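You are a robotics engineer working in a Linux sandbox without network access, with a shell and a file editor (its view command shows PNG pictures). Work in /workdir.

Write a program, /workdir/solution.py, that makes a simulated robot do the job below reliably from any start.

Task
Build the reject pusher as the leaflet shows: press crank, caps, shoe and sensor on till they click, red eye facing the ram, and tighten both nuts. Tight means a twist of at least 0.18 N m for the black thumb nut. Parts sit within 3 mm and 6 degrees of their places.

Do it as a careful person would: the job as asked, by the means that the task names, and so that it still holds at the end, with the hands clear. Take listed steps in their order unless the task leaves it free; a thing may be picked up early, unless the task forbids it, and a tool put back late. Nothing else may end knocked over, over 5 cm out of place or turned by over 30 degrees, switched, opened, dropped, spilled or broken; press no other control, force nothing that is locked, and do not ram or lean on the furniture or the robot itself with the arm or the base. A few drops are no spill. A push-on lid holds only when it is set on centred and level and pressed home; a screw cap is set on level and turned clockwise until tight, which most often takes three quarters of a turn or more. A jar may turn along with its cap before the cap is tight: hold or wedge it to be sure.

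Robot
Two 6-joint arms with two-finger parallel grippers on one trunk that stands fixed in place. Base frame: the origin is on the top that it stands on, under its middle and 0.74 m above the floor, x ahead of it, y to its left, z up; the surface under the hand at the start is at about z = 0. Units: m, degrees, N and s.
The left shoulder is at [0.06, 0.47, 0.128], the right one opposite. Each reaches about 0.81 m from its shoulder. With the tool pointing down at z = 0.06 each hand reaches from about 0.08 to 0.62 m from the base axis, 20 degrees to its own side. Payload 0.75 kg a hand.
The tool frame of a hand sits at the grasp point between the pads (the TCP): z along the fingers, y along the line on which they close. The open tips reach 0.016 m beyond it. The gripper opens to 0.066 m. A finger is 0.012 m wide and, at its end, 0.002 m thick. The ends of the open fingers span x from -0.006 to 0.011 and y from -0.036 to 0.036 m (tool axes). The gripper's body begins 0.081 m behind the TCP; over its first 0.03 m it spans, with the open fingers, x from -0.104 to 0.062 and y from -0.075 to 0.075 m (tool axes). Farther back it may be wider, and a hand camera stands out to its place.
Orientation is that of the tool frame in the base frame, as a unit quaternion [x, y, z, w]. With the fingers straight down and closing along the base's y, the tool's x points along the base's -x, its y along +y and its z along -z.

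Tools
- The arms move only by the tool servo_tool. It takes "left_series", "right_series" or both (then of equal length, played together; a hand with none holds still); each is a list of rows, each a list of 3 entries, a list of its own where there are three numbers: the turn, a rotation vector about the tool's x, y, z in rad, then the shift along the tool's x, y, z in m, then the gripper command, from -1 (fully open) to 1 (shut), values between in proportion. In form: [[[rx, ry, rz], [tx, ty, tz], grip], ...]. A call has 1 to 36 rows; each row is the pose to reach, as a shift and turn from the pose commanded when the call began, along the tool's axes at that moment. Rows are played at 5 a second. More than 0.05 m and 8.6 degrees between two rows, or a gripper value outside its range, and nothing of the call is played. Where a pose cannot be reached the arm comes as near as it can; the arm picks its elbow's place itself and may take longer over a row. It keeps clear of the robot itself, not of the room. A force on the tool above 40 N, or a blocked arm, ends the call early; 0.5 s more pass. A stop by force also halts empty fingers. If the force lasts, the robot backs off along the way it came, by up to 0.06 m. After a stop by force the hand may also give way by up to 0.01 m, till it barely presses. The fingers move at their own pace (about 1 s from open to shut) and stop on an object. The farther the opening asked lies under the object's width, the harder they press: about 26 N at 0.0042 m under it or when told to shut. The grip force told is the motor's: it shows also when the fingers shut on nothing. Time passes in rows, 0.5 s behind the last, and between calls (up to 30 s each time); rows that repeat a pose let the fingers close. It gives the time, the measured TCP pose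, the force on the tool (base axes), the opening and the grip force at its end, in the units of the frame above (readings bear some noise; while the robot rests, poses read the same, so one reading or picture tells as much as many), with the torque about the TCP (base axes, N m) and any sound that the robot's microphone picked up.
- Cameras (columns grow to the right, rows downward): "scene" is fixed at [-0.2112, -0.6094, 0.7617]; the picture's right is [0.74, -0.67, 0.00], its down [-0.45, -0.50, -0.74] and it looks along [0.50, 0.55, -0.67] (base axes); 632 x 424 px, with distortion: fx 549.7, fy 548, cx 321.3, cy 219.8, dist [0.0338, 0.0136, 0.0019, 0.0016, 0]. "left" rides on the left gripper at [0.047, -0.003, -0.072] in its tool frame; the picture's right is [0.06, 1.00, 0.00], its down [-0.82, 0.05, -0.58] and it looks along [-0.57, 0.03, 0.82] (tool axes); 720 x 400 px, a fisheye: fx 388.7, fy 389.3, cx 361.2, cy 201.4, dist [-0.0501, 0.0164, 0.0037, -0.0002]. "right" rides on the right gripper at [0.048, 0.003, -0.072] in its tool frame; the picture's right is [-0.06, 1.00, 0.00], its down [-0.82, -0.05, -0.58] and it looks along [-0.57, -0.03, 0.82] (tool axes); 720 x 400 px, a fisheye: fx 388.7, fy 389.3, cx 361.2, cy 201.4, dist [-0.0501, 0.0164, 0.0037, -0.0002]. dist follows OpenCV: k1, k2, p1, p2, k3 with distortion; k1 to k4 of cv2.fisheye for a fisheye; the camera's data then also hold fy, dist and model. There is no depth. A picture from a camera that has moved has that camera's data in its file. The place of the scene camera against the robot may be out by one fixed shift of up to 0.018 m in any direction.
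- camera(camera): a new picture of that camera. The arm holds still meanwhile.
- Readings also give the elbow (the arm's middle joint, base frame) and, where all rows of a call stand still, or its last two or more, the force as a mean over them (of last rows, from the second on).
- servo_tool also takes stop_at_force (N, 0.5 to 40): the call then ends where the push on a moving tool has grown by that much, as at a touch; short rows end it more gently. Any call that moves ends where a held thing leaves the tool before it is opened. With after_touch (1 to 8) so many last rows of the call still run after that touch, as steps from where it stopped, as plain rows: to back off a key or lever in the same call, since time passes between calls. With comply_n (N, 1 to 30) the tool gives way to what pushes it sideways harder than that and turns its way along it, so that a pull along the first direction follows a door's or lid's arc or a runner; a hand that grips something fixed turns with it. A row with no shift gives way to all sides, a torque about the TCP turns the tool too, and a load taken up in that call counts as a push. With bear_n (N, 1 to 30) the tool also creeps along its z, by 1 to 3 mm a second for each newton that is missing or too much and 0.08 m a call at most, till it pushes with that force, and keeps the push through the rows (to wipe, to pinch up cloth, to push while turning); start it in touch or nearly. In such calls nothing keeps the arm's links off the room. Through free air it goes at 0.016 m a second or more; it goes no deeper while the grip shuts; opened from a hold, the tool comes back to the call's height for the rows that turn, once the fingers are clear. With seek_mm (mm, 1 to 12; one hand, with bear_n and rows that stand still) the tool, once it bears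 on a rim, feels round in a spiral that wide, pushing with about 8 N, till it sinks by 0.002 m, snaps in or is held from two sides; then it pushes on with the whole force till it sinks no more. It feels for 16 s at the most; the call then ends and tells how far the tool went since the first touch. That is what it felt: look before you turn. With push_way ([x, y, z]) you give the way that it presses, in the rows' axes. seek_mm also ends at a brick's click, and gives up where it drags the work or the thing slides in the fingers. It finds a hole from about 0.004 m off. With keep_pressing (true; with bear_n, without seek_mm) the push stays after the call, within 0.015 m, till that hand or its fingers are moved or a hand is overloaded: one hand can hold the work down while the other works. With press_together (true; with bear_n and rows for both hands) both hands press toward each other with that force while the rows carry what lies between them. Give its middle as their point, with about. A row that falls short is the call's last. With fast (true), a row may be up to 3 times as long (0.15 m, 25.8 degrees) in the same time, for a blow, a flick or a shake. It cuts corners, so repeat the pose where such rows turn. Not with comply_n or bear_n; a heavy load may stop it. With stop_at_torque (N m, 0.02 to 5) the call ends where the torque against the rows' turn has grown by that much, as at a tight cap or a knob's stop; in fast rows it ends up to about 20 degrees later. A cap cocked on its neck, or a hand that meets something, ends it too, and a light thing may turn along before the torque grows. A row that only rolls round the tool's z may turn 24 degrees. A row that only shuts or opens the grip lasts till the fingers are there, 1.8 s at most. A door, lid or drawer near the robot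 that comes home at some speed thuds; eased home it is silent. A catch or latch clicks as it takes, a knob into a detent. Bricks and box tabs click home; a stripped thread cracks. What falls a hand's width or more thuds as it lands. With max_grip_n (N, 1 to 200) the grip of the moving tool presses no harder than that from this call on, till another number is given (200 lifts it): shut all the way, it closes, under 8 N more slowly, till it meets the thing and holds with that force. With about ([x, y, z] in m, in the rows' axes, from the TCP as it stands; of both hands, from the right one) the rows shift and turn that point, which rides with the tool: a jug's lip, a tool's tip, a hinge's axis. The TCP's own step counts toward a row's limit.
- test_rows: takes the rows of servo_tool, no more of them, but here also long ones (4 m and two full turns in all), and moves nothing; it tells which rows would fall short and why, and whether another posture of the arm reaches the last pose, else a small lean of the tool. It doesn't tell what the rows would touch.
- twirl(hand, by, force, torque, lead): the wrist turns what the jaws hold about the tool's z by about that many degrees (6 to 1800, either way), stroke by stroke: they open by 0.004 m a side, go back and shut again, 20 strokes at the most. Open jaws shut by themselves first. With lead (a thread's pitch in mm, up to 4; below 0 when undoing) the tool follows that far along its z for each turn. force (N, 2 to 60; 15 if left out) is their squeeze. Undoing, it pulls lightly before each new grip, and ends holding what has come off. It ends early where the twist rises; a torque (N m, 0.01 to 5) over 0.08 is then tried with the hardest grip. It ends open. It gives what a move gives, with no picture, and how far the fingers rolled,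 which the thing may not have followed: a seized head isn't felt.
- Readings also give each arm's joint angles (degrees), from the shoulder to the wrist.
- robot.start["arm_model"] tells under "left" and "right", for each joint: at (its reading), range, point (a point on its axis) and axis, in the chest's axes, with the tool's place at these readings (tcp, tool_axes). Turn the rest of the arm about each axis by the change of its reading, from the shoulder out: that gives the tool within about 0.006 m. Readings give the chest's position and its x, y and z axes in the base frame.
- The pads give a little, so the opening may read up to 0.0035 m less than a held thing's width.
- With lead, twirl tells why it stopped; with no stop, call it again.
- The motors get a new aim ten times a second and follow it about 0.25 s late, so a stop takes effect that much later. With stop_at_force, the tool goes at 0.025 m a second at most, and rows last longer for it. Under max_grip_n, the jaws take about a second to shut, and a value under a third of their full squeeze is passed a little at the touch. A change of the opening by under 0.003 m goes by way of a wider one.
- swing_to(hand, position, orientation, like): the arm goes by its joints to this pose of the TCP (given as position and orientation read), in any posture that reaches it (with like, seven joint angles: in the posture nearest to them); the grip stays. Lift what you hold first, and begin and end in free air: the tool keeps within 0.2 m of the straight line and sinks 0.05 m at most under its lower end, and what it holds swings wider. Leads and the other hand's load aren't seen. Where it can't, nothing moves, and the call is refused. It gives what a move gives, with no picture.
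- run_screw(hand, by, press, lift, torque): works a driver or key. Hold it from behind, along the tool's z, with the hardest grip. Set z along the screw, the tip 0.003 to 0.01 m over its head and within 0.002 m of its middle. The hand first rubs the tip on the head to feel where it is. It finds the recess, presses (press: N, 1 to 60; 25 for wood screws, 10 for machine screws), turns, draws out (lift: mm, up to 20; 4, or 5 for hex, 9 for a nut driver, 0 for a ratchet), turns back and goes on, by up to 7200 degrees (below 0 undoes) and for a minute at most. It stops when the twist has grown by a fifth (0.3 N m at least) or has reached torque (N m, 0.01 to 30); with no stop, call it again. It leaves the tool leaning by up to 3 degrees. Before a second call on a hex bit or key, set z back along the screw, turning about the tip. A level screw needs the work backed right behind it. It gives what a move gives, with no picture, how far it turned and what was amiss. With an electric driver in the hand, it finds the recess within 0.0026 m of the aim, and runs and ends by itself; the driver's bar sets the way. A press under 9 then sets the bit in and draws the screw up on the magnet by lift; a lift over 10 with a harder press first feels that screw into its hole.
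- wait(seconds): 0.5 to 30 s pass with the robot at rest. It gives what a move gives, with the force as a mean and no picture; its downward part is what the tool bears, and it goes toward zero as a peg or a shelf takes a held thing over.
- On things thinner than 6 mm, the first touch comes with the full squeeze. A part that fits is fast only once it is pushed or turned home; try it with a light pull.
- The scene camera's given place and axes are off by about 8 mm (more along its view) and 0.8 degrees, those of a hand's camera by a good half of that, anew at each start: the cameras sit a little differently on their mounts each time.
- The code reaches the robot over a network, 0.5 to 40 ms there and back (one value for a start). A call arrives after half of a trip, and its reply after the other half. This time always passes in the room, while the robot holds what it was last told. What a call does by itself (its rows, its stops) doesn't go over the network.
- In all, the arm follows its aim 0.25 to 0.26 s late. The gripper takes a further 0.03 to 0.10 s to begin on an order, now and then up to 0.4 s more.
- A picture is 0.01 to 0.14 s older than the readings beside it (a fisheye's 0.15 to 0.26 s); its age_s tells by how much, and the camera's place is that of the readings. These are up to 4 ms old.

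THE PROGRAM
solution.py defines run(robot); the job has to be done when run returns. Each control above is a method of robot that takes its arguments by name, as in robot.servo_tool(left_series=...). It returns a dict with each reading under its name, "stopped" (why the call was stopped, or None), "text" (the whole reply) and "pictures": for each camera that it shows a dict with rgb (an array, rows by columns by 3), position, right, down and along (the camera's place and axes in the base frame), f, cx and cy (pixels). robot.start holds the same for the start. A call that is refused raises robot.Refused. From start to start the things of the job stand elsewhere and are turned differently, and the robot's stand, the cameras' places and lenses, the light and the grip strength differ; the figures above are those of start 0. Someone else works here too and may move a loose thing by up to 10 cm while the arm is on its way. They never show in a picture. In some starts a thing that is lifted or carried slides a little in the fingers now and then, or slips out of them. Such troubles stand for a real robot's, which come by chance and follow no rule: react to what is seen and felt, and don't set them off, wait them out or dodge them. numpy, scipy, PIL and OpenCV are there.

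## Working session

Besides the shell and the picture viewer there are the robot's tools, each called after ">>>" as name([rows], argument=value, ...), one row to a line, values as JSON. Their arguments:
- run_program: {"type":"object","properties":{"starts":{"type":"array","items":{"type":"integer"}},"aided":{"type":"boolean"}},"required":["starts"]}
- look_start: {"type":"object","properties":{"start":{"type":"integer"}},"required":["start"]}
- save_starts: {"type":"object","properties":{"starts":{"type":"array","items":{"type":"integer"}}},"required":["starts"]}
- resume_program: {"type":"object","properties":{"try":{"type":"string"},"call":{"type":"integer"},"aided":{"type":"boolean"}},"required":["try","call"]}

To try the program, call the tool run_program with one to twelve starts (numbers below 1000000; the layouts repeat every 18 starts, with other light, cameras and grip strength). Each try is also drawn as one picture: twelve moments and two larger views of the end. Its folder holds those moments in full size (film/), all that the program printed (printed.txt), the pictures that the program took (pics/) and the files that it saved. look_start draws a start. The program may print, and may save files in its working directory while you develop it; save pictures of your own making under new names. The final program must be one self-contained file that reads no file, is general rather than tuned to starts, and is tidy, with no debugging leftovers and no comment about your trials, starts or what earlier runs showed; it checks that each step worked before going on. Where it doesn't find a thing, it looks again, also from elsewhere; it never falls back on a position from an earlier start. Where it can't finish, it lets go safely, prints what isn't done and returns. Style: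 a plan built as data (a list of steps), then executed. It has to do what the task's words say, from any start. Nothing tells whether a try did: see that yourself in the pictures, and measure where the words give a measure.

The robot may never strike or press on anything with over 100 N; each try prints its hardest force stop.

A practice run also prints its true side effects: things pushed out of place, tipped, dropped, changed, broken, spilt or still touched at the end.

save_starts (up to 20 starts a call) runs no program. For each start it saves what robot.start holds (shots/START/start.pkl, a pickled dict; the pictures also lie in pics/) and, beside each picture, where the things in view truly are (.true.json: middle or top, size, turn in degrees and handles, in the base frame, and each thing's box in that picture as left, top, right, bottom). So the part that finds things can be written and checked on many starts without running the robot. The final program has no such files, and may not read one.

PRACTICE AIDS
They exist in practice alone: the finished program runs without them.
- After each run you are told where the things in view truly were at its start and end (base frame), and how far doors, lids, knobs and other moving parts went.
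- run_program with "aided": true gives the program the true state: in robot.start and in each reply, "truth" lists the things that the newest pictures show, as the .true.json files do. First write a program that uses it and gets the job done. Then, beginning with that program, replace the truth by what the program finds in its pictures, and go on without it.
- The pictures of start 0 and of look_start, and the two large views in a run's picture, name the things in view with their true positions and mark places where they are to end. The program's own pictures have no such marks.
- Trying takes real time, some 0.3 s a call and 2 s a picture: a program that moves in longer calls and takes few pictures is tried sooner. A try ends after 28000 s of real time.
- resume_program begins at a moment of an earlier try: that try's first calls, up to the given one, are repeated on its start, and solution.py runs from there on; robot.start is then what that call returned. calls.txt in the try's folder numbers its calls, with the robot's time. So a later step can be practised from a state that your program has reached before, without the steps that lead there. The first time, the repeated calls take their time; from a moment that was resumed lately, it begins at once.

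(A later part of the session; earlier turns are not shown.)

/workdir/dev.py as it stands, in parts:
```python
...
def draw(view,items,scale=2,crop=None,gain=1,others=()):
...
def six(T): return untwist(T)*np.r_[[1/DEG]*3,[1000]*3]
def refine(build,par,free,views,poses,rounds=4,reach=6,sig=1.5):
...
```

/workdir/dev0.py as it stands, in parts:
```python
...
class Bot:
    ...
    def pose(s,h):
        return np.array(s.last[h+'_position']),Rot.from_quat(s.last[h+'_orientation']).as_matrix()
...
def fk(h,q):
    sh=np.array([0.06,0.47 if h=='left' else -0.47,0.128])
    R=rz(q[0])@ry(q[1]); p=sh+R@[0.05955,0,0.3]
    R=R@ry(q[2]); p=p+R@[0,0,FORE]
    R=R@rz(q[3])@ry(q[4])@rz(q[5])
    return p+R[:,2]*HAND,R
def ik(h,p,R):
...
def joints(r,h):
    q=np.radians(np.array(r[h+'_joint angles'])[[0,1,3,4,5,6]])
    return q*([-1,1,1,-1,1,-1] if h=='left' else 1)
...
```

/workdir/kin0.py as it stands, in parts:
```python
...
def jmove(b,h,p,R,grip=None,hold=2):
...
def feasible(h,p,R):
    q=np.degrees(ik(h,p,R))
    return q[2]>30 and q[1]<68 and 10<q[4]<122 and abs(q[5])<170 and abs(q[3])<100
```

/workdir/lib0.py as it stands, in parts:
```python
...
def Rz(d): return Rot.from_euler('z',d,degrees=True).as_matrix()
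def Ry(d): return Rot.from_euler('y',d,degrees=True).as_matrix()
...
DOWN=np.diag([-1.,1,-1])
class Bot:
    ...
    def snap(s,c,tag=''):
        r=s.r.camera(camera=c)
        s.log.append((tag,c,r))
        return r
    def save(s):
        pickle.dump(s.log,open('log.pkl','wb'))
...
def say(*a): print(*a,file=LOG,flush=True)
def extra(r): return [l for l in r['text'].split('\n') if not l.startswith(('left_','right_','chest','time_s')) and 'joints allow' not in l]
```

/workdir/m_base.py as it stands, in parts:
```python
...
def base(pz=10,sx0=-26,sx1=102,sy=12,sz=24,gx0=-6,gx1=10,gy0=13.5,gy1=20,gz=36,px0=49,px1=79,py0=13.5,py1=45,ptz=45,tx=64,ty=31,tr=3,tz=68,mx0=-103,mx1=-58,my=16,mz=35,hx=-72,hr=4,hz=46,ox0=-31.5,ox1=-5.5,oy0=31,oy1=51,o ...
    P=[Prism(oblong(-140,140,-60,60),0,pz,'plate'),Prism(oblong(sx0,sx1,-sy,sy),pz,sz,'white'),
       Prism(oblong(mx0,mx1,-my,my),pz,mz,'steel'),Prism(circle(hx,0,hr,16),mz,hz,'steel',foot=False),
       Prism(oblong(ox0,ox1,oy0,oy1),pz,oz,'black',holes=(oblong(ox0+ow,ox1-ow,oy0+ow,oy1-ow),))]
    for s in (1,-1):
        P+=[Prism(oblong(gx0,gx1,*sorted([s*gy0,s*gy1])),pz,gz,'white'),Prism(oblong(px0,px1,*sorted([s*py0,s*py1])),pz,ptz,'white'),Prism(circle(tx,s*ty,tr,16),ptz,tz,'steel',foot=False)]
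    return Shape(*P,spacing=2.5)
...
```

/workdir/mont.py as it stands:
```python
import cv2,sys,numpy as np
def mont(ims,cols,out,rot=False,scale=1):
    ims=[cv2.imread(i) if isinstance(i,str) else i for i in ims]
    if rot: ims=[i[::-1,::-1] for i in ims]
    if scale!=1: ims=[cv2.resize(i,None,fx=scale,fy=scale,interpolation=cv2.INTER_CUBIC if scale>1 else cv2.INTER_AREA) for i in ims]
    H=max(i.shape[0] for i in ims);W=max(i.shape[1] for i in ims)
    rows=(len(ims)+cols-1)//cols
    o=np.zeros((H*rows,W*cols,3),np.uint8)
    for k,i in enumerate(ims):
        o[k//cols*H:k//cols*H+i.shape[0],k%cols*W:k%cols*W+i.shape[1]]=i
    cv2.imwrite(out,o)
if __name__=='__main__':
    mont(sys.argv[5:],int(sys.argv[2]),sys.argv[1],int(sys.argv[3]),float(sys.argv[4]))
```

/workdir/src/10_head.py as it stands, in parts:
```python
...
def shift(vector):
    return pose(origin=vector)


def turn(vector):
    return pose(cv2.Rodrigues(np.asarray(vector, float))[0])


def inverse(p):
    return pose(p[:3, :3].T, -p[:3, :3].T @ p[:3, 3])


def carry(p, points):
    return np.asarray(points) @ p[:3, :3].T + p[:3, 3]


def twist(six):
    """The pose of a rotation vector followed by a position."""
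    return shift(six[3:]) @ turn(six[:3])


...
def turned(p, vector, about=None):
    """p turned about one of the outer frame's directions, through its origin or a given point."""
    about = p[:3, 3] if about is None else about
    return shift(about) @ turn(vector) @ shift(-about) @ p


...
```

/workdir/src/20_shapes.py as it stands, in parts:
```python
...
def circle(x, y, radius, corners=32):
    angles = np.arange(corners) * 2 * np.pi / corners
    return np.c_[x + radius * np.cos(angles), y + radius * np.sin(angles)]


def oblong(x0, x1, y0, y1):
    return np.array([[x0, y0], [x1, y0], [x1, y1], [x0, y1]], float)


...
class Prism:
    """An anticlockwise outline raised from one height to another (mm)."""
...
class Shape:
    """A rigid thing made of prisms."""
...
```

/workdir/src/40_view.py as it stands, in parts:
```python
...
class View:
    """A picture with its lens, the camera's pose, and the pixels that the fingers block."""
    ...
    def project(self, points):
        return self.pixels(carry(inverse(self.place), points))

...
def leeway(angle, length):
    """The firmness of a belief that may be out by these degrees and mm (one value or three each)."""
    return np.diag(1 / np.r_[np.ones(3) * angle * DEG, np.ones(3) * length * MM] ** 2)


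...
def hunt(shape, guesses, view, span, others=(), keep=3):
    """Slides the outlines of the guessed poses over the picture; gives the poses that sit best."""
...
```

View /workdir/v/a.png

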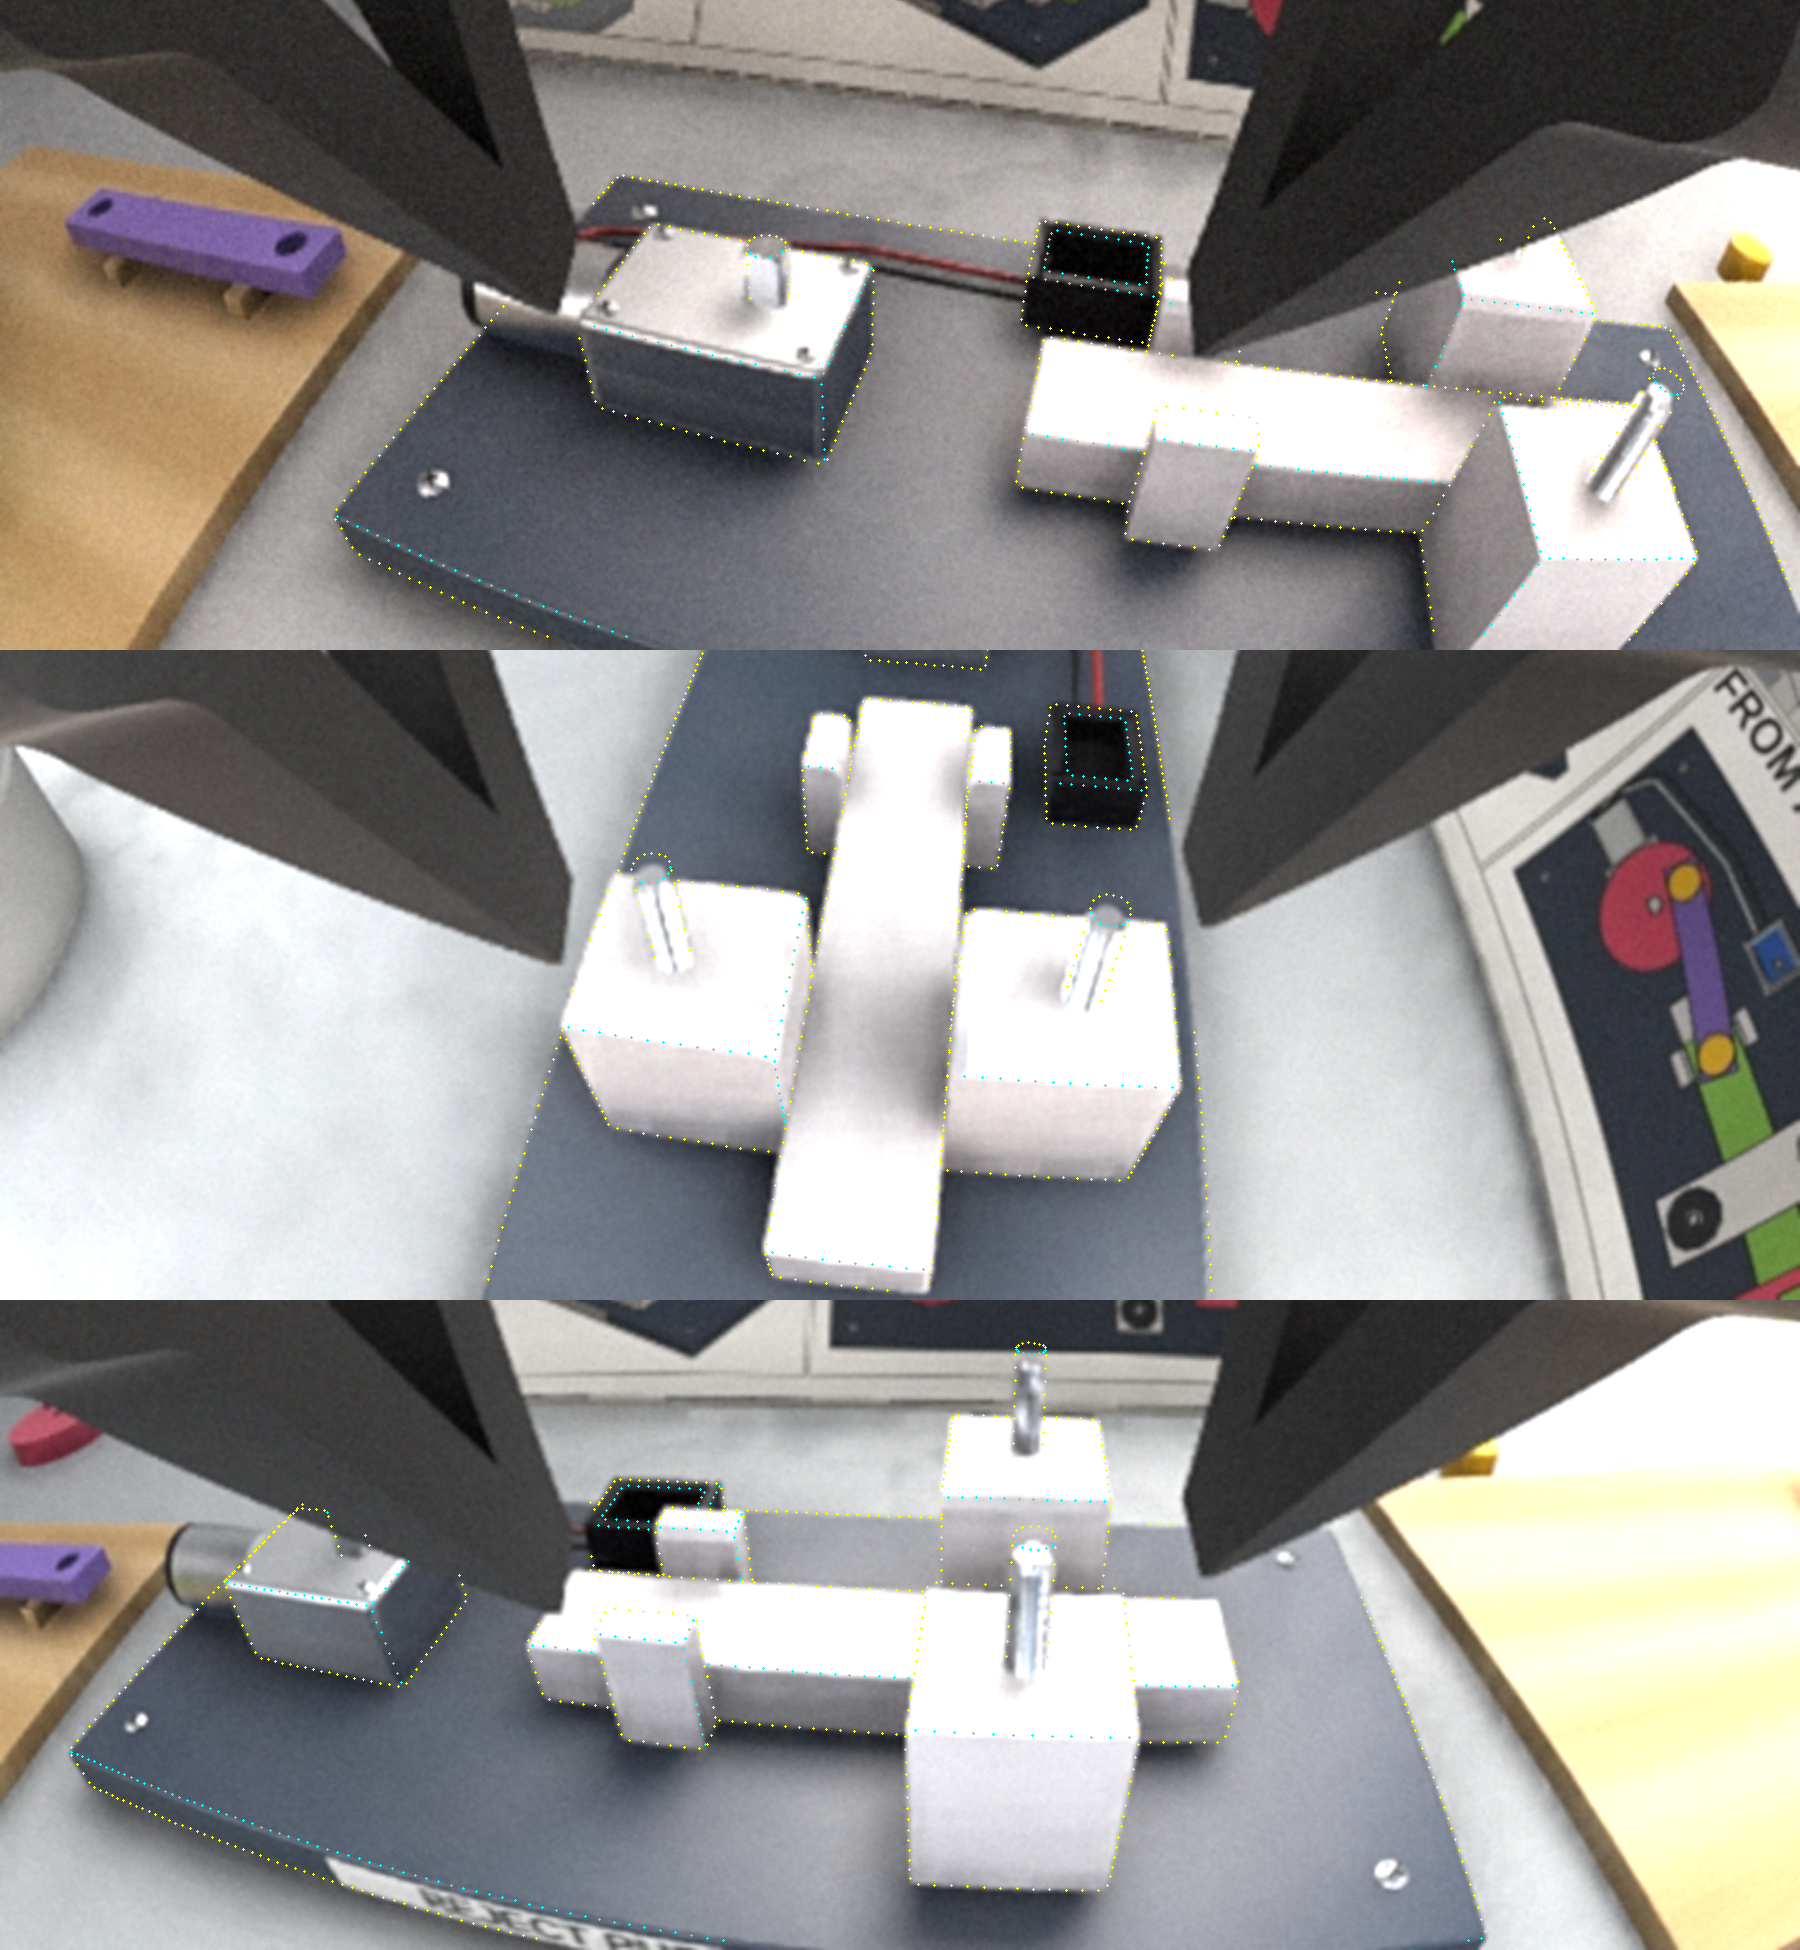

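```bash
cd /workdir; sed -i 's/def base(pz=10,.*/def base(pl=7,pz=15,sx0=-27.6,sx1=100.7,sy=12.4,sz=29,gx0=-7.8,gx1=8.3,gy0=13,gy1=20,gz=40,px0=47.6,px1=77.8,py0=13,py1=45.3,ptz=49.7,tx=62.7,ty=31,tr=2.8,tz=68,mx0=-105.8,mx1=-60.6,my=15.8,mz=36.3,hx=-75,hr=3.5,hz=48,ox0=-33.3,ox1=-6.5,oy0=31,oy1=51.6,oz=27.4,ow=3):/; s/60),0,pz/60),pl,pz/; s/,7,8)/,5,3)/; /^for v,p in zip/d' m_base.py; python3 m_base.py
cat > m_kin.py <<'E'
from dev import *
import dev0
L=pickle.load(open('runs/005_start10/log.pkl','rb'))
poses=pickle.load(open('base_poses.pkl','rb'))
D=[];k=0
for i,l in enumerate(L):
    if l[0]=='base':
        r=L[i-1][2];h=l[1];v=View(l[2]['pictures'][h]); q=dev0.joints(r,h)
        tool=pose(*dev0.fk(h,q)[::-1]); lag=q-dev0.ik(h,*L[i-1][3:5])
        D.append((h,q,inverse(tool)@v.place,inverse(poses[k])@v.place,lag));k+=1
T0=shift([.28,.031,0])@turn(Z*-98*DEG)
for h in ('left','right'):
    d=[x for x in D if x[0]==h]; M=d[0][2]
    def res(x,full=True):
        o=[]
        for _,q,_,C,lag in d:
            tool=pose(*dev0.fk(h,q+x[:6]*DEG)[::-1])
            true=T0@twist(np.r_[0,0,x[12]*DEG,x[13:15]*MM,0])@C@inverse(M@twist(np.r_[x[6:9]*DEG,x[9:12]*MM]))
            o.append(np.r_[six(true@inverse(tool))[:3]*3,(true[:3,3]-tool[:3,3])*1000])
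        return np.r_[np.ravel(o),x/([1,1,1,3,3,3]+[.4]*3+[4]*3+[.3,.3,.3])] if full else np.array(o)/[3,3,3,1,1,1]
    s=least_squares(res,np.zeros(15)); print(h,s.x)
    for r,x in zip(res(s.x,False),d): print(r,(x[1]/DEG).round(0),x[4]/DEG)
E
python3 m_kin.py
cat > m_parts.py <<'E'
from dev import *
import inspect
def sensor(a=10,b=7,h=32): return Shape(Prism(oblong(-a,a,-b,b),0,h,'blue'),spacing=1)
def crank(r=30,h=12,px=0,py=20,pr=4,pz=28,hr=4,hf=2.5):
    d=circle(0,0,hr,16); d[:,1]=np.maximum(d[:,1],-hf)
    return Shape(Prism(circle(0,0,r,64),0,h,'pink',holes=(d,)),Prism(circle(px,py,pr,16),h,pz,'steel'),spacing=1)
def ram(a=67,b=12,h=20,px=-57,pr=4,pz=36,gx=57,g=5,gz=36):
    return Shape(Prism(oblong(-a,a,-b,b),0,h,'green'),Prism(circle(px,0,pr,16),h,pz,'steel'),Prism(oblong(gx-g,gx+g,-g,g),h,gz,'green'),spacing=1)
def link(a=50,b=9,h=8,hx=41,hr=4.6): return Shape(Prism(oblong(-a,a,-b,b),0,h,'purple',holes=(circle(hx,0,hr),circle(-hx,0,hr))),spacing=1)
def bridge(b=45,a=15,h=10,hy=31,hr=3.6): return Shape(Prism(oblong(-a,a,-b,b),0,h,'white',holes=(circle(0,hy,hr),circle(0,-hy,hr))),spacing=1)
def nut(r=13,h=15,hr=3): return Shape(Prism(circle(0,0,r,12),0,h,'black',holes=(circle(0,0,hr),)),spacing=1)
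def cap(r=9,h=13): return Shape(Prism(circle(0,0,r,48),0,h,'yellow'),spacing=1)
def shoe(b=26,a=19,h=20,v=5,e=23,hx=-7,g=5.4):
    return Shape(Prism(np.array([(-a,-b),(a,-b),(a,-e),(v,0),(a,e),(a,b),(-a,b)],float),0,h,'pink',holes=(oblong(hx-g,hx+g,-g,g),),pieces=(np.array([(-a,-b),(a,-b),(a,-e),(v,0),(-a,1)],float),np.array([(-a,-1),(v,0),(a,e),(a,b),(-a,b)],float))),spacing=1)
L=pickle.load(open('runs/005_start10/log.pkl','rb'))
truth=eval(open('runs/005_start10/log.txt').readline())
fm=np.zeros((400,720),np.uint8)
cv2.fillPoly(fm,[np.array([(0,185),(70,190),(245,110),(252,190),(195,400),(0,400)]),np.array([(720,215),(650,205),(485,125),(483,175),(545,400),(720,400)])],1)
ims=[]
for tag,build in (('sensor',sensor),('crank',crank),('green ram',ram),('link',link),('bridge',bridge),('nut',nut),('cap',cap),('shoe',shoe)):
    t=[t for t in truth if tag in t['name']][0]
    T0=shift([*t['centre'][:2],t['foot_top_z'][0]])@turn(Z*t['yaw']*DEG)
    par={k:v.default for k,v in inspect.signature(build).parameters.items()}
    views=[View(l[2]['pictures'][l[1]]) for l in L if l[0]==tag]; poses=[]; sh=build()
    for v in views:
        v.blocked=fm>0
        c=hunt(sh,[shift(Z*dz)@turned(T0,Z*a*DEG) for a in (-3,0,3) for dz in (-.006,0,.006)],v,60)
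        poses.append(max((fit(sh,g,[v],leeway(3,20),10) for g in c),key=lambda f:f.score,default=Fit(T0)).at)
    print(tag); par=refine(build,par,list(par)[1:],views,poses,8,10,3)
    for i in (1,2):
        c=views[i].project(carry(poses[i],sh.middle)); w=int(sh.radius*3200)+10
        ims.append(cv2.resize(draw(views[i],[(build(**par),poses[i])],450/(2*w) if w<110 else 2,(c[0]-w,c[1]-w,c[0]+w,c[1]+w),1.2),(450,450)))
mont(ims,4,'v/a.png',1)
E
python3 m_parts.py
```

```text
5.893891334533691
scores [0.63 0.63 0.62 0.63 0.67 0.62 0.58 0.6  0.66 0.68 0.68 0.57 0.61 0.67 0.65 0.63 0.69 0.71 0.71 0.65]
pl=4.88(0.55), pz=15.30(0.50), sx0=-27.67(0.08), sx1=100.61(0.08), sy=12.39(0.02), sz=29.24(0.50), gx0=-7.82(0.08), gx1=8.33(0.08), gy0=12.86(0.05), gy1=20.19(0.03), gz=40.42(0.50), px0=47.49(0.07), px1=77.75(0.07), py0=12.84(0.03), py1=45.35(0.03), ptz=49.97(0.50), tx=62.75(0.09), ty=31.16(0.04), tr=2.89(0.02), tz=67.99(0.50), mx0=-105.93(0.09), mx1=-60.68(0.08), my=15.84(0.02), mz=36.30(0.50), hx=-75.06(0.10), hr=3.35(0.04), hz=48.65(0.51), ox0=-33.27(0.08), ox1=-6.56(0.08), oy0=31.02(0.04), oy1=51.62(0.05), oz=27.65(0.50), ow=3.04(0.05)
left [ 0.05 -0.4   0.14 -0.37 -0.01 -2.72 -0.53  0.19  0.1  -2.8   0.12 -1.76 -0.21  0.01  0.03]
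[-0.11 -0.13  0.06  0.11  0.38  0.45] [-60.  20.  82.   0.  78. -60.] [-0.03 -0.21 -0.52  0.1   0.63 -0.03]
[-0.04  0.19 -0.08 -0.16 -0.61  0.45] [-76.  15. 100.  28.  63. -88.] [ 0.13  1.48 -0.3  -0.03  0.28  0.3 ]
[ 0.   -0.16  0.11 -0.25 -0.   -0.13] [-53.  27.  66. -15.  99. -54.] [-0.36 -0.39  0.21  0.61  0.03 -0.16]
[-0.28 -0.02  0.05 -0.67  0.28  0.74] [ -62.   23.   80.    0.   78. -112.] [ 0.13  1.8  -0.46  0.1   0.36  0.23]
[-0.04  0.41  0.14  0.56  0.56 -0.37] [ -64.   34.   62.    5.   93. -154.] [ 0.04 -0.22  0.19  0.22 -0.06  0.36]
[ 0.13  0.05 -0.08 -0.23  0.08 -0.73] [-60.  19.  86.   2.  68. 169.] [-0.2   1.75 -0.59  0.51  0.48 -0.22]
[ 0.04 -0.36  0.14 -0.58 -0.21 -1.  ] [-60.  18.  88.   0.  75. -10.] [-0.08  1.61 -0.45  0.5   0.04  0.12]
[ 0.01 -0.15  0.02 -0.03 -0.06  0.49] [-54.  11. 101.  -6.  62.  38.] [-0.29  1.41 -0.39  0.72  0.46 -0.52]
[ 0.23 -0.02 -0.13  0.39 -0.44  0.69] [-62.  20.  81.  10.  83.  66.] [-0.09 -0.23  0.26  0.33  0.28 -0.61]
[ 0.12  0.36 -0.08  0.49  0.19 -0.4 ] [-57.  23.  78.   0.  79. 123.] [-0.21 -0.32  0.24  0.5   0.18 -0.11]
right [ 1.33 -0.41 -0.02 -1.66 -1.71  0.53 -0.11 -0.18 -0.11 -0.51 -4.31 -0.44  0.18 -0.07  0.05]
[ 0.01 -0.03  0.03  0.63 -0.44 -0.03] [65. 29. 66.  0. 84. 65.] [-0.04 -0.72 -0.51  0.1   0.53 -0.04]
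[-0.13  0.1  -0.16 -0.59  0.25 -0.71] [ 80.  25.  85. -27.  70.  89.] [ 0.08  1.33 -0.25 -0.15  0.3   0.06]
[ 0.22 -0.33  0.15 -0.53 -0.6  -0.06] [ 58.  37.  47.  17. 105.  61.] [ 0.13 -1.02  0.61 -0.2  -0.29  0.26]
[-0.19 -0.14 -0.03 -0.29  0.37  0.03] [65. 27. 73.  0. 81. 16.] [-0.05  1.57 -0.51 -0.    0.54  0.25]
[-0.07  0.    0.01 -0.06  0.01  0.41] [ 61.  18.  89.   5.  65. -31.] [ 0.08  1.31 -0.33 -0.13  0.25  0.24]
[-0.    0.04  0.03 -0.21  0.1   0.66] [ 66.  30.  64.  -9.  90. -63.] [-0.05 -0.82  0.42 -0.14 -0.06  0.31]
[ 0.14 -0.1   0.09  0.01 -0.01  0.37] [ 67.  31.  63.  -0.  85. 116.] [-0.09 -0.72 -0.02 -0.1   0.15 -0.29]
[-0.07 -0.04 -0.05  0.08 -0.31 -0.78] [ 68.  50.  31.  -4. 107. 157.] [-0.06 -0.46 -0.28  0.    0.19 -0.23]
[ 0.19 -0.01 -0.05  0.17 -0.22 -0.07] [  65.   28.   70.   -3.   73. -164.] [ 0.12  1.6  -0.55 -0.07  0.39  0.24]
[ 0.05  0.1  -0.15  0.09  0.12 -0.13] [  62.   32.   62.   -0.   85. -118.] [ 0.09 -1.18  0.95 -0.2  -0.47 -0.11]
sensor
scores [0.73 0.82 0.82 0.84]
b=6.91(0.04), h=31.84(0.25)
crank
scores [0.8  0.77 0.77 0.75 0.71]
h=11.94(0.09), px=-0.61(0.30), py=19.53(0.11), pr=3.95(0.04), pz=26.39(0.17), hr=4.10(0.04), hf=2.62(0.10)
green ram
scores [0.61 0.57 0.6  0.59 0.61]
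b=11.88(0.02), h=18.76(0.16), px=-55.69(0.09), pr=3.61(0.03), pz=35.41(0.25), gx=54.46(0.09), g=4.80(0.03), gz=34.71(0.23)
link
scores [0.73 0.86 0.82 0.76 0.62]
b=8.99(0.03), h=7.66(0.08), hx=40.12(0.07), hr=4.52(0.03)
bridge
scores [0.91 0.74 0.82 0.86]
a=15.04(0.03), h=9.51(0.11), hy=31.12(0.05), hr=3.49(0.03)
nut
scores [0.85 0.7  0.68 0.71 0.68]
h=15.61(0.17), hr=3.13(0.03)
cap
scores [0.88 0.57 0.55 0.56]
h=13.90(0.50)
shoe
scores [0.   0.69 0.85 0.77]
a=19.03(0.05), h=20.16(0.09), v=4.15(0.10), e=21.04(0.12), hx=-6.98(0.07), g=5.24(0.04)
```

View /workdir/v/a.png

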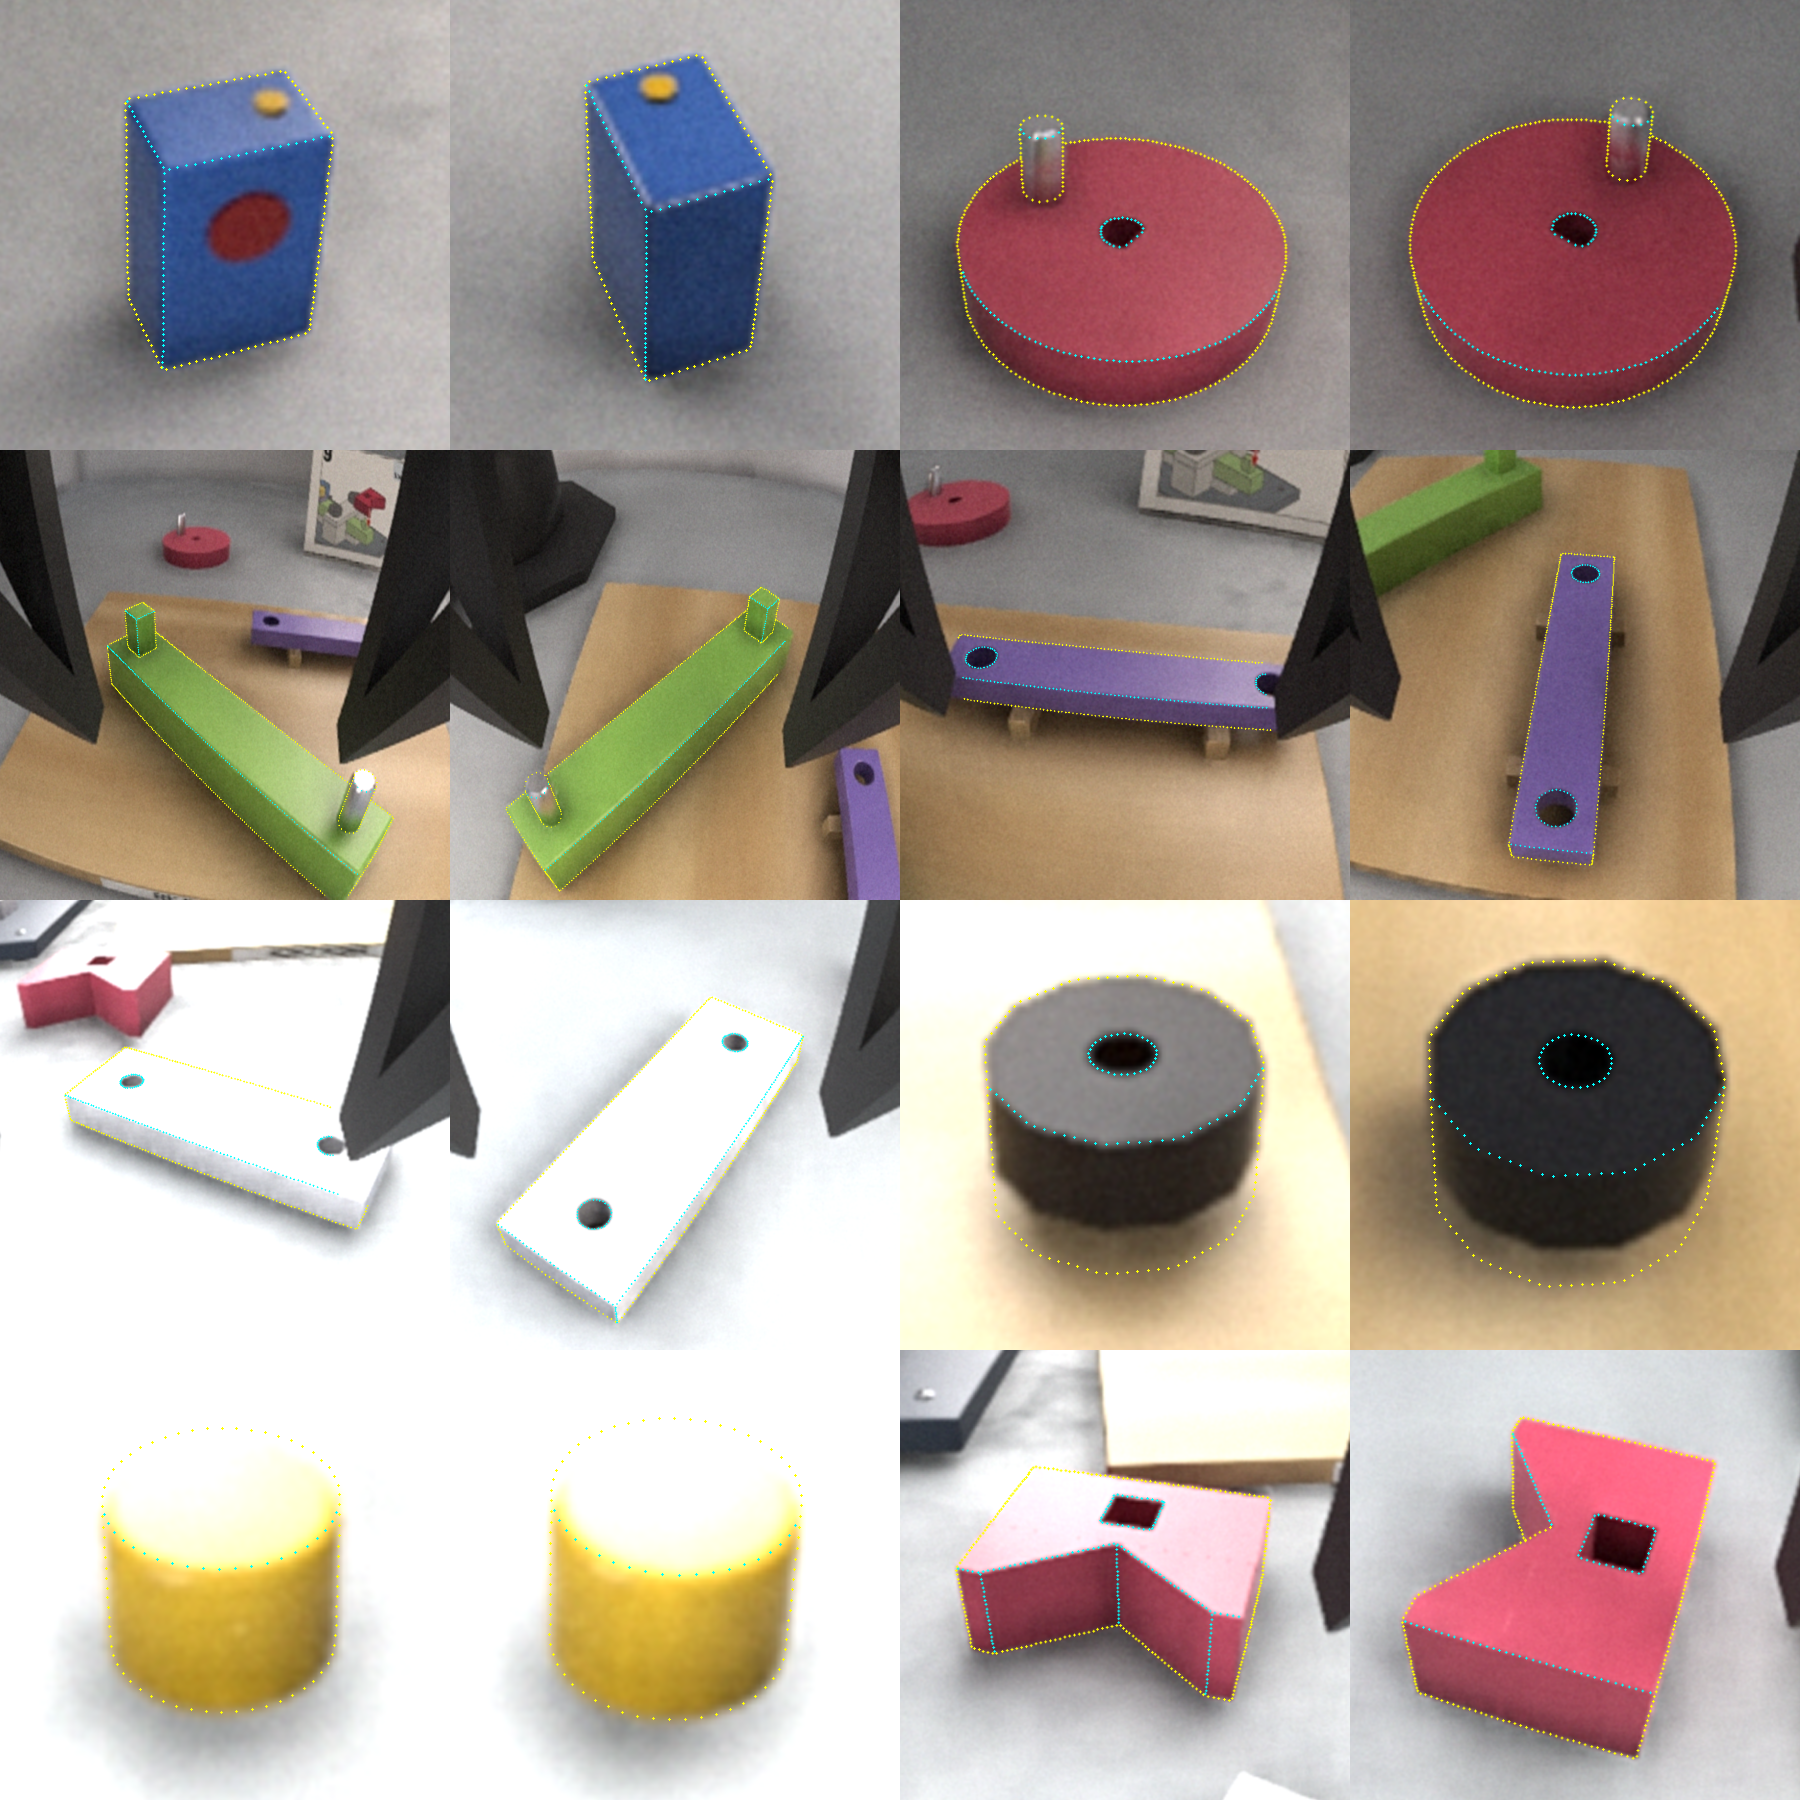

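```bash
cd /workdir
cat lib0.py kin0.py > solution.py; cat >> solution.py <<'E'
def run(robot):
    b=Bot(robot)
    T=robot.start['truth']
    say(T)
    for h in ('left','right'):
        jmove(b,h,[*b.cmd[h][0][:2],0.31],DOWN)
    park={'left':[0.33,0.4,0.31],'right':[0.33,-0.4,0.31]}
    for h in park: jmove(b,h,park[h],DOWN)
    for h,s in (('left',1),('right',-1)):
        for x,y,yaw,pitch in ((.33,.42,0,15),(.28,.24,0,15),(.2,.1,-15,10),(.28,.12,-90,0),(.28,.12,-160,10),(.26,.24,-185,15),(.42,.3,-170,25),(.33,.3,90,20)):
            R=Rz(s*yaw)@Ry(pitch)@DOWN; p=[x,s*y,0.30]
            if feasible(h,p,R): jmove(b,h,p,R); b.snap(h,'survey')
            else: say('skip',p,np.degrees(ik(h,p,R)))
        jmove(b,h,park[h],DOWN)
    def views(h,tag,c,specs):
        jmove(b,h,[c[0],c[1],0.17],DOWN)
        for yaw,pitch,up,back in specs:
            R=Rz(yaw)@Ry(pitch)@DOWN
            p=np.array(c)+[0,0,up]-Rz(yaw)@[back,0,0]
            if feasible(h,p,R):
                jmove(b,h,p,R); b.snap(h,(tag,tuple(c)))
        jmove(b,h,[c[0],c[1],0.17],DOWN)
    P=[(0,15,0.045,0),(0,-30,0.03,0.045),(90,-25,0.035,0.04),(-90,-25,0.035,0.04),(180,-25,0.035,0.04)]
    for t in T:
        if t['tilt']>30 and t['centre'][0]<0.39:
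            h='left' if t['centre'][1]>0 else 'right'
            views(h,t['name'],t['centre'],P if 'ram' not in t['name'] else [(y,p,u+.05,k+.02) for y,p,u,k in P]); jmove(b,h,park[h],DOWN)
    if abs(T[0]['centre'][0]-0.226)<0.001:
        h='right'
        jmove(b,h,[0.42,-0.42,0.07],Ry(15)@DOWN)
        for g in (-1,-.5,0,.5,1):
            jmove(b,h,*b.cmd[h],grip=g,hold=4); b.snap(h,'fingers')
        jmove(b,'left',[0.28,0.24,0.13],Rz(-90)@Ry(-40)@DOWN)
        for yaw in (0,45,90,135,180,-90):
            jmove(b,h,[0.25,-0.05,0.12],Rz(yaw)@DOWN,grip=-1); b.snap('left','other')
        for k in range(2):
            r=b.last=robot.swing_to(hand=h,position=[0.25,-0.1,0.15],orientation=[0,1,0,0],like=[63,20,0,80,0,80,63]); say(r['right_position'],r['right_orientation'],r['right_wrist_force'],r['time_s'],extra(r))
    b.save()
E
```

```text
(no output)
```

>>> run_program(starts=[1,9,15], aided=true)

```text
start 1: the program ran to its end; ended at 120 s after 80 calls; force stops 0; side effects: none; picture: runs/006_start1/film.png
truly, at the start (base frame, m): pusher base with its motor middle [0.226, -0.003, 0.034], turned -87.0 degrees; green ram middle [0.118, 0.27, 0.023], turned 128.0 degrees; purple link middle [0.277, 0.243, 0.019], turned -98.0 degrees; white bridge middle [0.352, 0.022, 0.005], turned 143.0 degrees; pink crank disc middle [0.364, 0.269, 0.014], turned -120.0 degrees; yellow pin cap middle [0.175, -0.19, 0.015], turned 40.0 degrees; yellow pin cap middle [0.267, -0.414, 0.007], turned 20.0 degrees; black thumb nut middle [0.317, -0.414, 0.012], turned 5.0 degrees; black thumb nut middle [0.371, -0.215, 0.008], turned 83.0 degrees; pink pusher shoe middle [0.188, -0.367, 0.018], turned 134.0 degrees; blue sensor middle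 [0.229, 0.341, 0.024], turned -61.0 degrees; left parts board of the reject pusher middle [0.243, 0.295, 0.008], turned -98.0 degrees; leaflet middle [0.539, -0.084, 0.133], turned -97.0 degrees; right parts board of the reject pusher middle [0.252, -0.29, 0.004], turned -94.0 degrees
truly, at the end (base frame, m): pusher base with its motor middle [0.226, -0.003, 0.034], turned -87.0 degrees; green ram middle [0.118, 0.27, 0.023], turned 128.0 degrees; purple link middle [0.277, 0.243, 0.019], turned -98.0 degrees; white bridge middle [0.352, 0.022, 0.005], turned 143.0 degrees; pink crank disc middle [0.364, 0.269, 0.014], turned -120.0 degrees; yellow pin cap middle [0.175, -0.19, 0.015], turned 40.0 degrees; yellow pin cap middle [0.265, -0.421, 0.007], turned 22.0 degrees; black thumb nut middle [0.317, -0.414, 0.012], turned 5.0 degrees; black thumb nut middle [0.371, -0.215, 0.008], turned 83.0 degrees; pink pusher shoe middle [0.188, -0.367, 0.018], turned 134.0 degrees; blue sensor middle [0.229, 0.341, 0.024], turned -61.0 degrees; left parts board of the reject pusher middle [0.243, 0.295, 0.008], turned -98.0 degrees; right parts board of the reject pusher middle [0.252, -0.29, 0.004], turned -94.0 degrees; leaflet middle [0.522, 0.034, 0.133], turned -102.0 degrees

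start 9: the program ran to its end; ended at 88 s after 57 calls; force stops 0; side effects: none; picture: runs/006_start9/film.png
truly, at the start (base frame, m): pusher base with its motor middle [0.236, 0.034, 0.034], turned 34.0 degrees; green ram middle [0.133, 0.303, 0.023], turned 160.0 degrees; purple link middle [0.303, 0.266, 0.019], turned -90.0 degrees; white bridge middle [0.171, -0.338, 0.012], turned 2.0 degrees; pink crank disc middle [0.436, 0.3, 0.014], turned -84.0 degrees; yellow pin cap middle [0.252, -0.348, 0.009], turned 171.0 degrees; yellow pin cap middle [0.298, -0.387, 0.007], turned -128.0 degrees; black thumb nut middle [0.437, -0.305, 0.008], turned -49.0 degrees; black thumb nut middle [0.224, -0.411, 0.008], turned 8.0 degrees; pink pusher shoe middle [0.141, -0.208, 0.014], turned 141.0 degrees; blue sensor middle [0.179, 0.392, 0.024], turned -113.0 degrees; left parts board of the reject pusher middle [0.263, 0.314, 0.008], turned -90.0 degrees; right parts board of the reject pusher middle [0.25, -0.231, 0.004], turned -96.0 degrees; leaflet middle [0.54, -0.043, 0.133], turned -79.0 degrees
truly, at the end (base frame, m): pusher base with its motor middle [0.236, 0.034, 0.034], turned 34.0 degrees; green ram middle [0.133, 0.303, 0.023], turned 160.0 degrees; purple link middle [0.303, 0.266, 0.019], turned -90.0 degrees; white bridge middle [0.166, -0.348, 0.01], turned 2.0 degrees; pink crank disc middle [0.436, 0.3, 0.014], turned -84.0 degrees; yellow pin cap middle [0.252, -0.348, 0.009], turned 171.0 degrees; yellow pin cap middle [0.298, -0.387, 0.007], turned -128.0 degrees; black thumb nut middle [0.437, -0.305, 0.008], turned -49.0 degrees; black thumb nut middle [0.224, -0.411, 0.008], turned 8.0 degrees; pink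 pusher shoe middle [0.141, -0.206, 0.014], turned 144.0 degrees; blue sensor middle [0.179, 0.392, 0.024], turned -113.0 degrees; left parts board of the reject pusher middle [0.263, 0.314, 0.008], turned -90.0 degrees; right parts board of the reject pusher middle [0.251, -0.228, 0.004], turned -96.0 degrees

start 15: the program ran to its end; ended at 124 s after 72 calls; force stops 0; side effects: none; picture: runs/006_start15/film.png
truly, at the start (base frame, m): pusher base with its motor middle [0.263, -0.016, 0.034], turned -90.0 degrees; green ram middle [0.164, 0.14, 0.016], turned -2.0 degrees; purple link middle [0.304, 0.225, 0.019], turned -90.0 degrees; white bridge middle [0.31, -0.213, 0.013], turned 71.0 degrees; pink crank disc middle [0.024, 0.192, 0.014], turned -140.0 degrees; yellow pin cap middle [0.404, -0.366, 0.007], turned -131.0 degrees; yellow pin cap middle [0.166, -0.235, 0.01], turned -86.0 degrees; black thumb nut middle [0.302, -0.467, 0.008], turned 98.0 degrees; black thumb nut middle [0.058, -0.263, 0.008], turned 46.0 degrees; pink pusher shoe middle [0.231, -0.443, 0.01], turned 122.0 degrees; blue sensor middle [0.07, 0.264, 0.016], turned 3.0 degrees; left parts board of the reject pusher middle [0.263, 0.272, 0.008], turned -90.0 degrees; leaflet middle [0.524, -0.086, 0.133], turned -98.0 degrees; right parts board of the reject pusher middle [0.257, -0.305, 0.004], turned -93.0 degrees
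truly, at the end (base frame, m): pusher base with its motor middle [0.263, -0.016, 0.034], turned -90.0 degrees; green ram middle [0.164, 0.14, 0.016], turned -2.0 degrees; purple link middle [0.304, 0.225, 0.019], turned -90.0 degrees; white bridge middle [0.31, -0.213, 0.013], turned 71.0 degrees; pink crank disc middle [0.024, 0.192, 0.014], turned -140.0 degrees; yellow pin cap middle [0.404, -0.366, 0.007], turned -131.0 degrees; yellow pin cap middle [0.166, -0.235, 0.01], turned -86.0 degrees; black thumb nut middle [0.302, -0.467, 0.008], turned 98.0 degrees; black thumb nut middle [0.058, -0.263, 0.008], turned 46.0 degrees; pink pusher shoe middle [0.231, -0.443, 0.01], turned 122.0 degrees; blue sensor middle [0.07, 0.264, 0.016], turned 3.0 degrees; right parts board of the reject pusher middle [0.257, -0.305, 0.004], turned -93.0 degrees; left parts board of the reject pusher middle [0.263, 0.272, 0.008], turned -90.0 degrees; leaflet middle [0.524, -0.086, 0.133], turned -98.0 degrees
```

```bash
cd /workdir; grep -hv '\[\]$' runs/006*/log.txt | cut -c1-200; tail -2 runs/006_start1/log.txt; cat > t.py <<'E'
from dev import *
L=pickle.load(open('runs/006_start1/log.pkl','rb'))
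g=lambda L,f:[l[2]['pictures'][l[1]]['rgb'][:,:,::-1] for l in L if l[0]!='move' and f(l[0])]
br=lambda a:(255*(a/255.)**0.6).astype('uint8')
mont([br(i[:,120:620]) for i in g(L,lambda t:t=='other')],3,'v/a.png',1,1.2)
ims=[]
for s in (1,9,15): ims+=(g(pickle.load(open(f'runs/006_start{s}/log.pkl','rb')),lambda t:isinstance(t,tuple)))
mont([i[0:230,240:500] for i in ims],7,'v/b.png',1,1)
E
python3 t.py
```

```text
[{'name': 'pusher base with its motor', 'centre': [0.226, -0.003, 0.034], 'size': [0.28, 0.12, 0.068], 'yaw': -87.0, 'tilt': 0, 'foot_top_z': [0.0, 0.068]}, {'name': 'green ram', 'centre': [0.118, 0.2
[{'name': 'pusher base with its motor', 'centre': [0.263, -0.016, 0.034], 'size': [0.28, 0.12, 0.068], 'yaw': -90.0, 'tilt': 0, 'foot_top_z': [0.0, 0.068]}, {'name': 'green ram', 'centre': [0.164, 0.1
[{'name': 'pusher base with its motor', 'centre': [0.236, 0.034, 0.034], 'size': [0.28, 0.12, 0.068], 'yaw': 34.0, 'tilt': 0, 'foot_top_z': [0.0, 0.068]}, {'name': 'green ram', 'centre': [0.133, 0.303
right [ 0.252 -0.388  0.044] [-46.6  16.3 -12.7] ["right hand out of reach, approached as far as the arm can: row 3 (row 3: the arm would meet the robot's body; short by 0.004 m and 3.0 degrees)"]
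right [ 0.252 -0.308  0.044] [-24.4 -20.7  -4.2] ['right hand out of reach, approached as far as the arm can: row 9 (row 9: joint 6 at its end (1 is at the shoulder); short by 0.003 m and 4.0 degrees)
[0.2495, -0.0982, 0.1344] [0.003, 1.0, -0.016, -0.008] [6.4, 13.6, 0.9] 119.0 []
[0.2496, -0.0984, 0.1345] [0.001, 1.0, -0.016, -0.007] [5.3, 10.9, -0.4] 119.8 []
```

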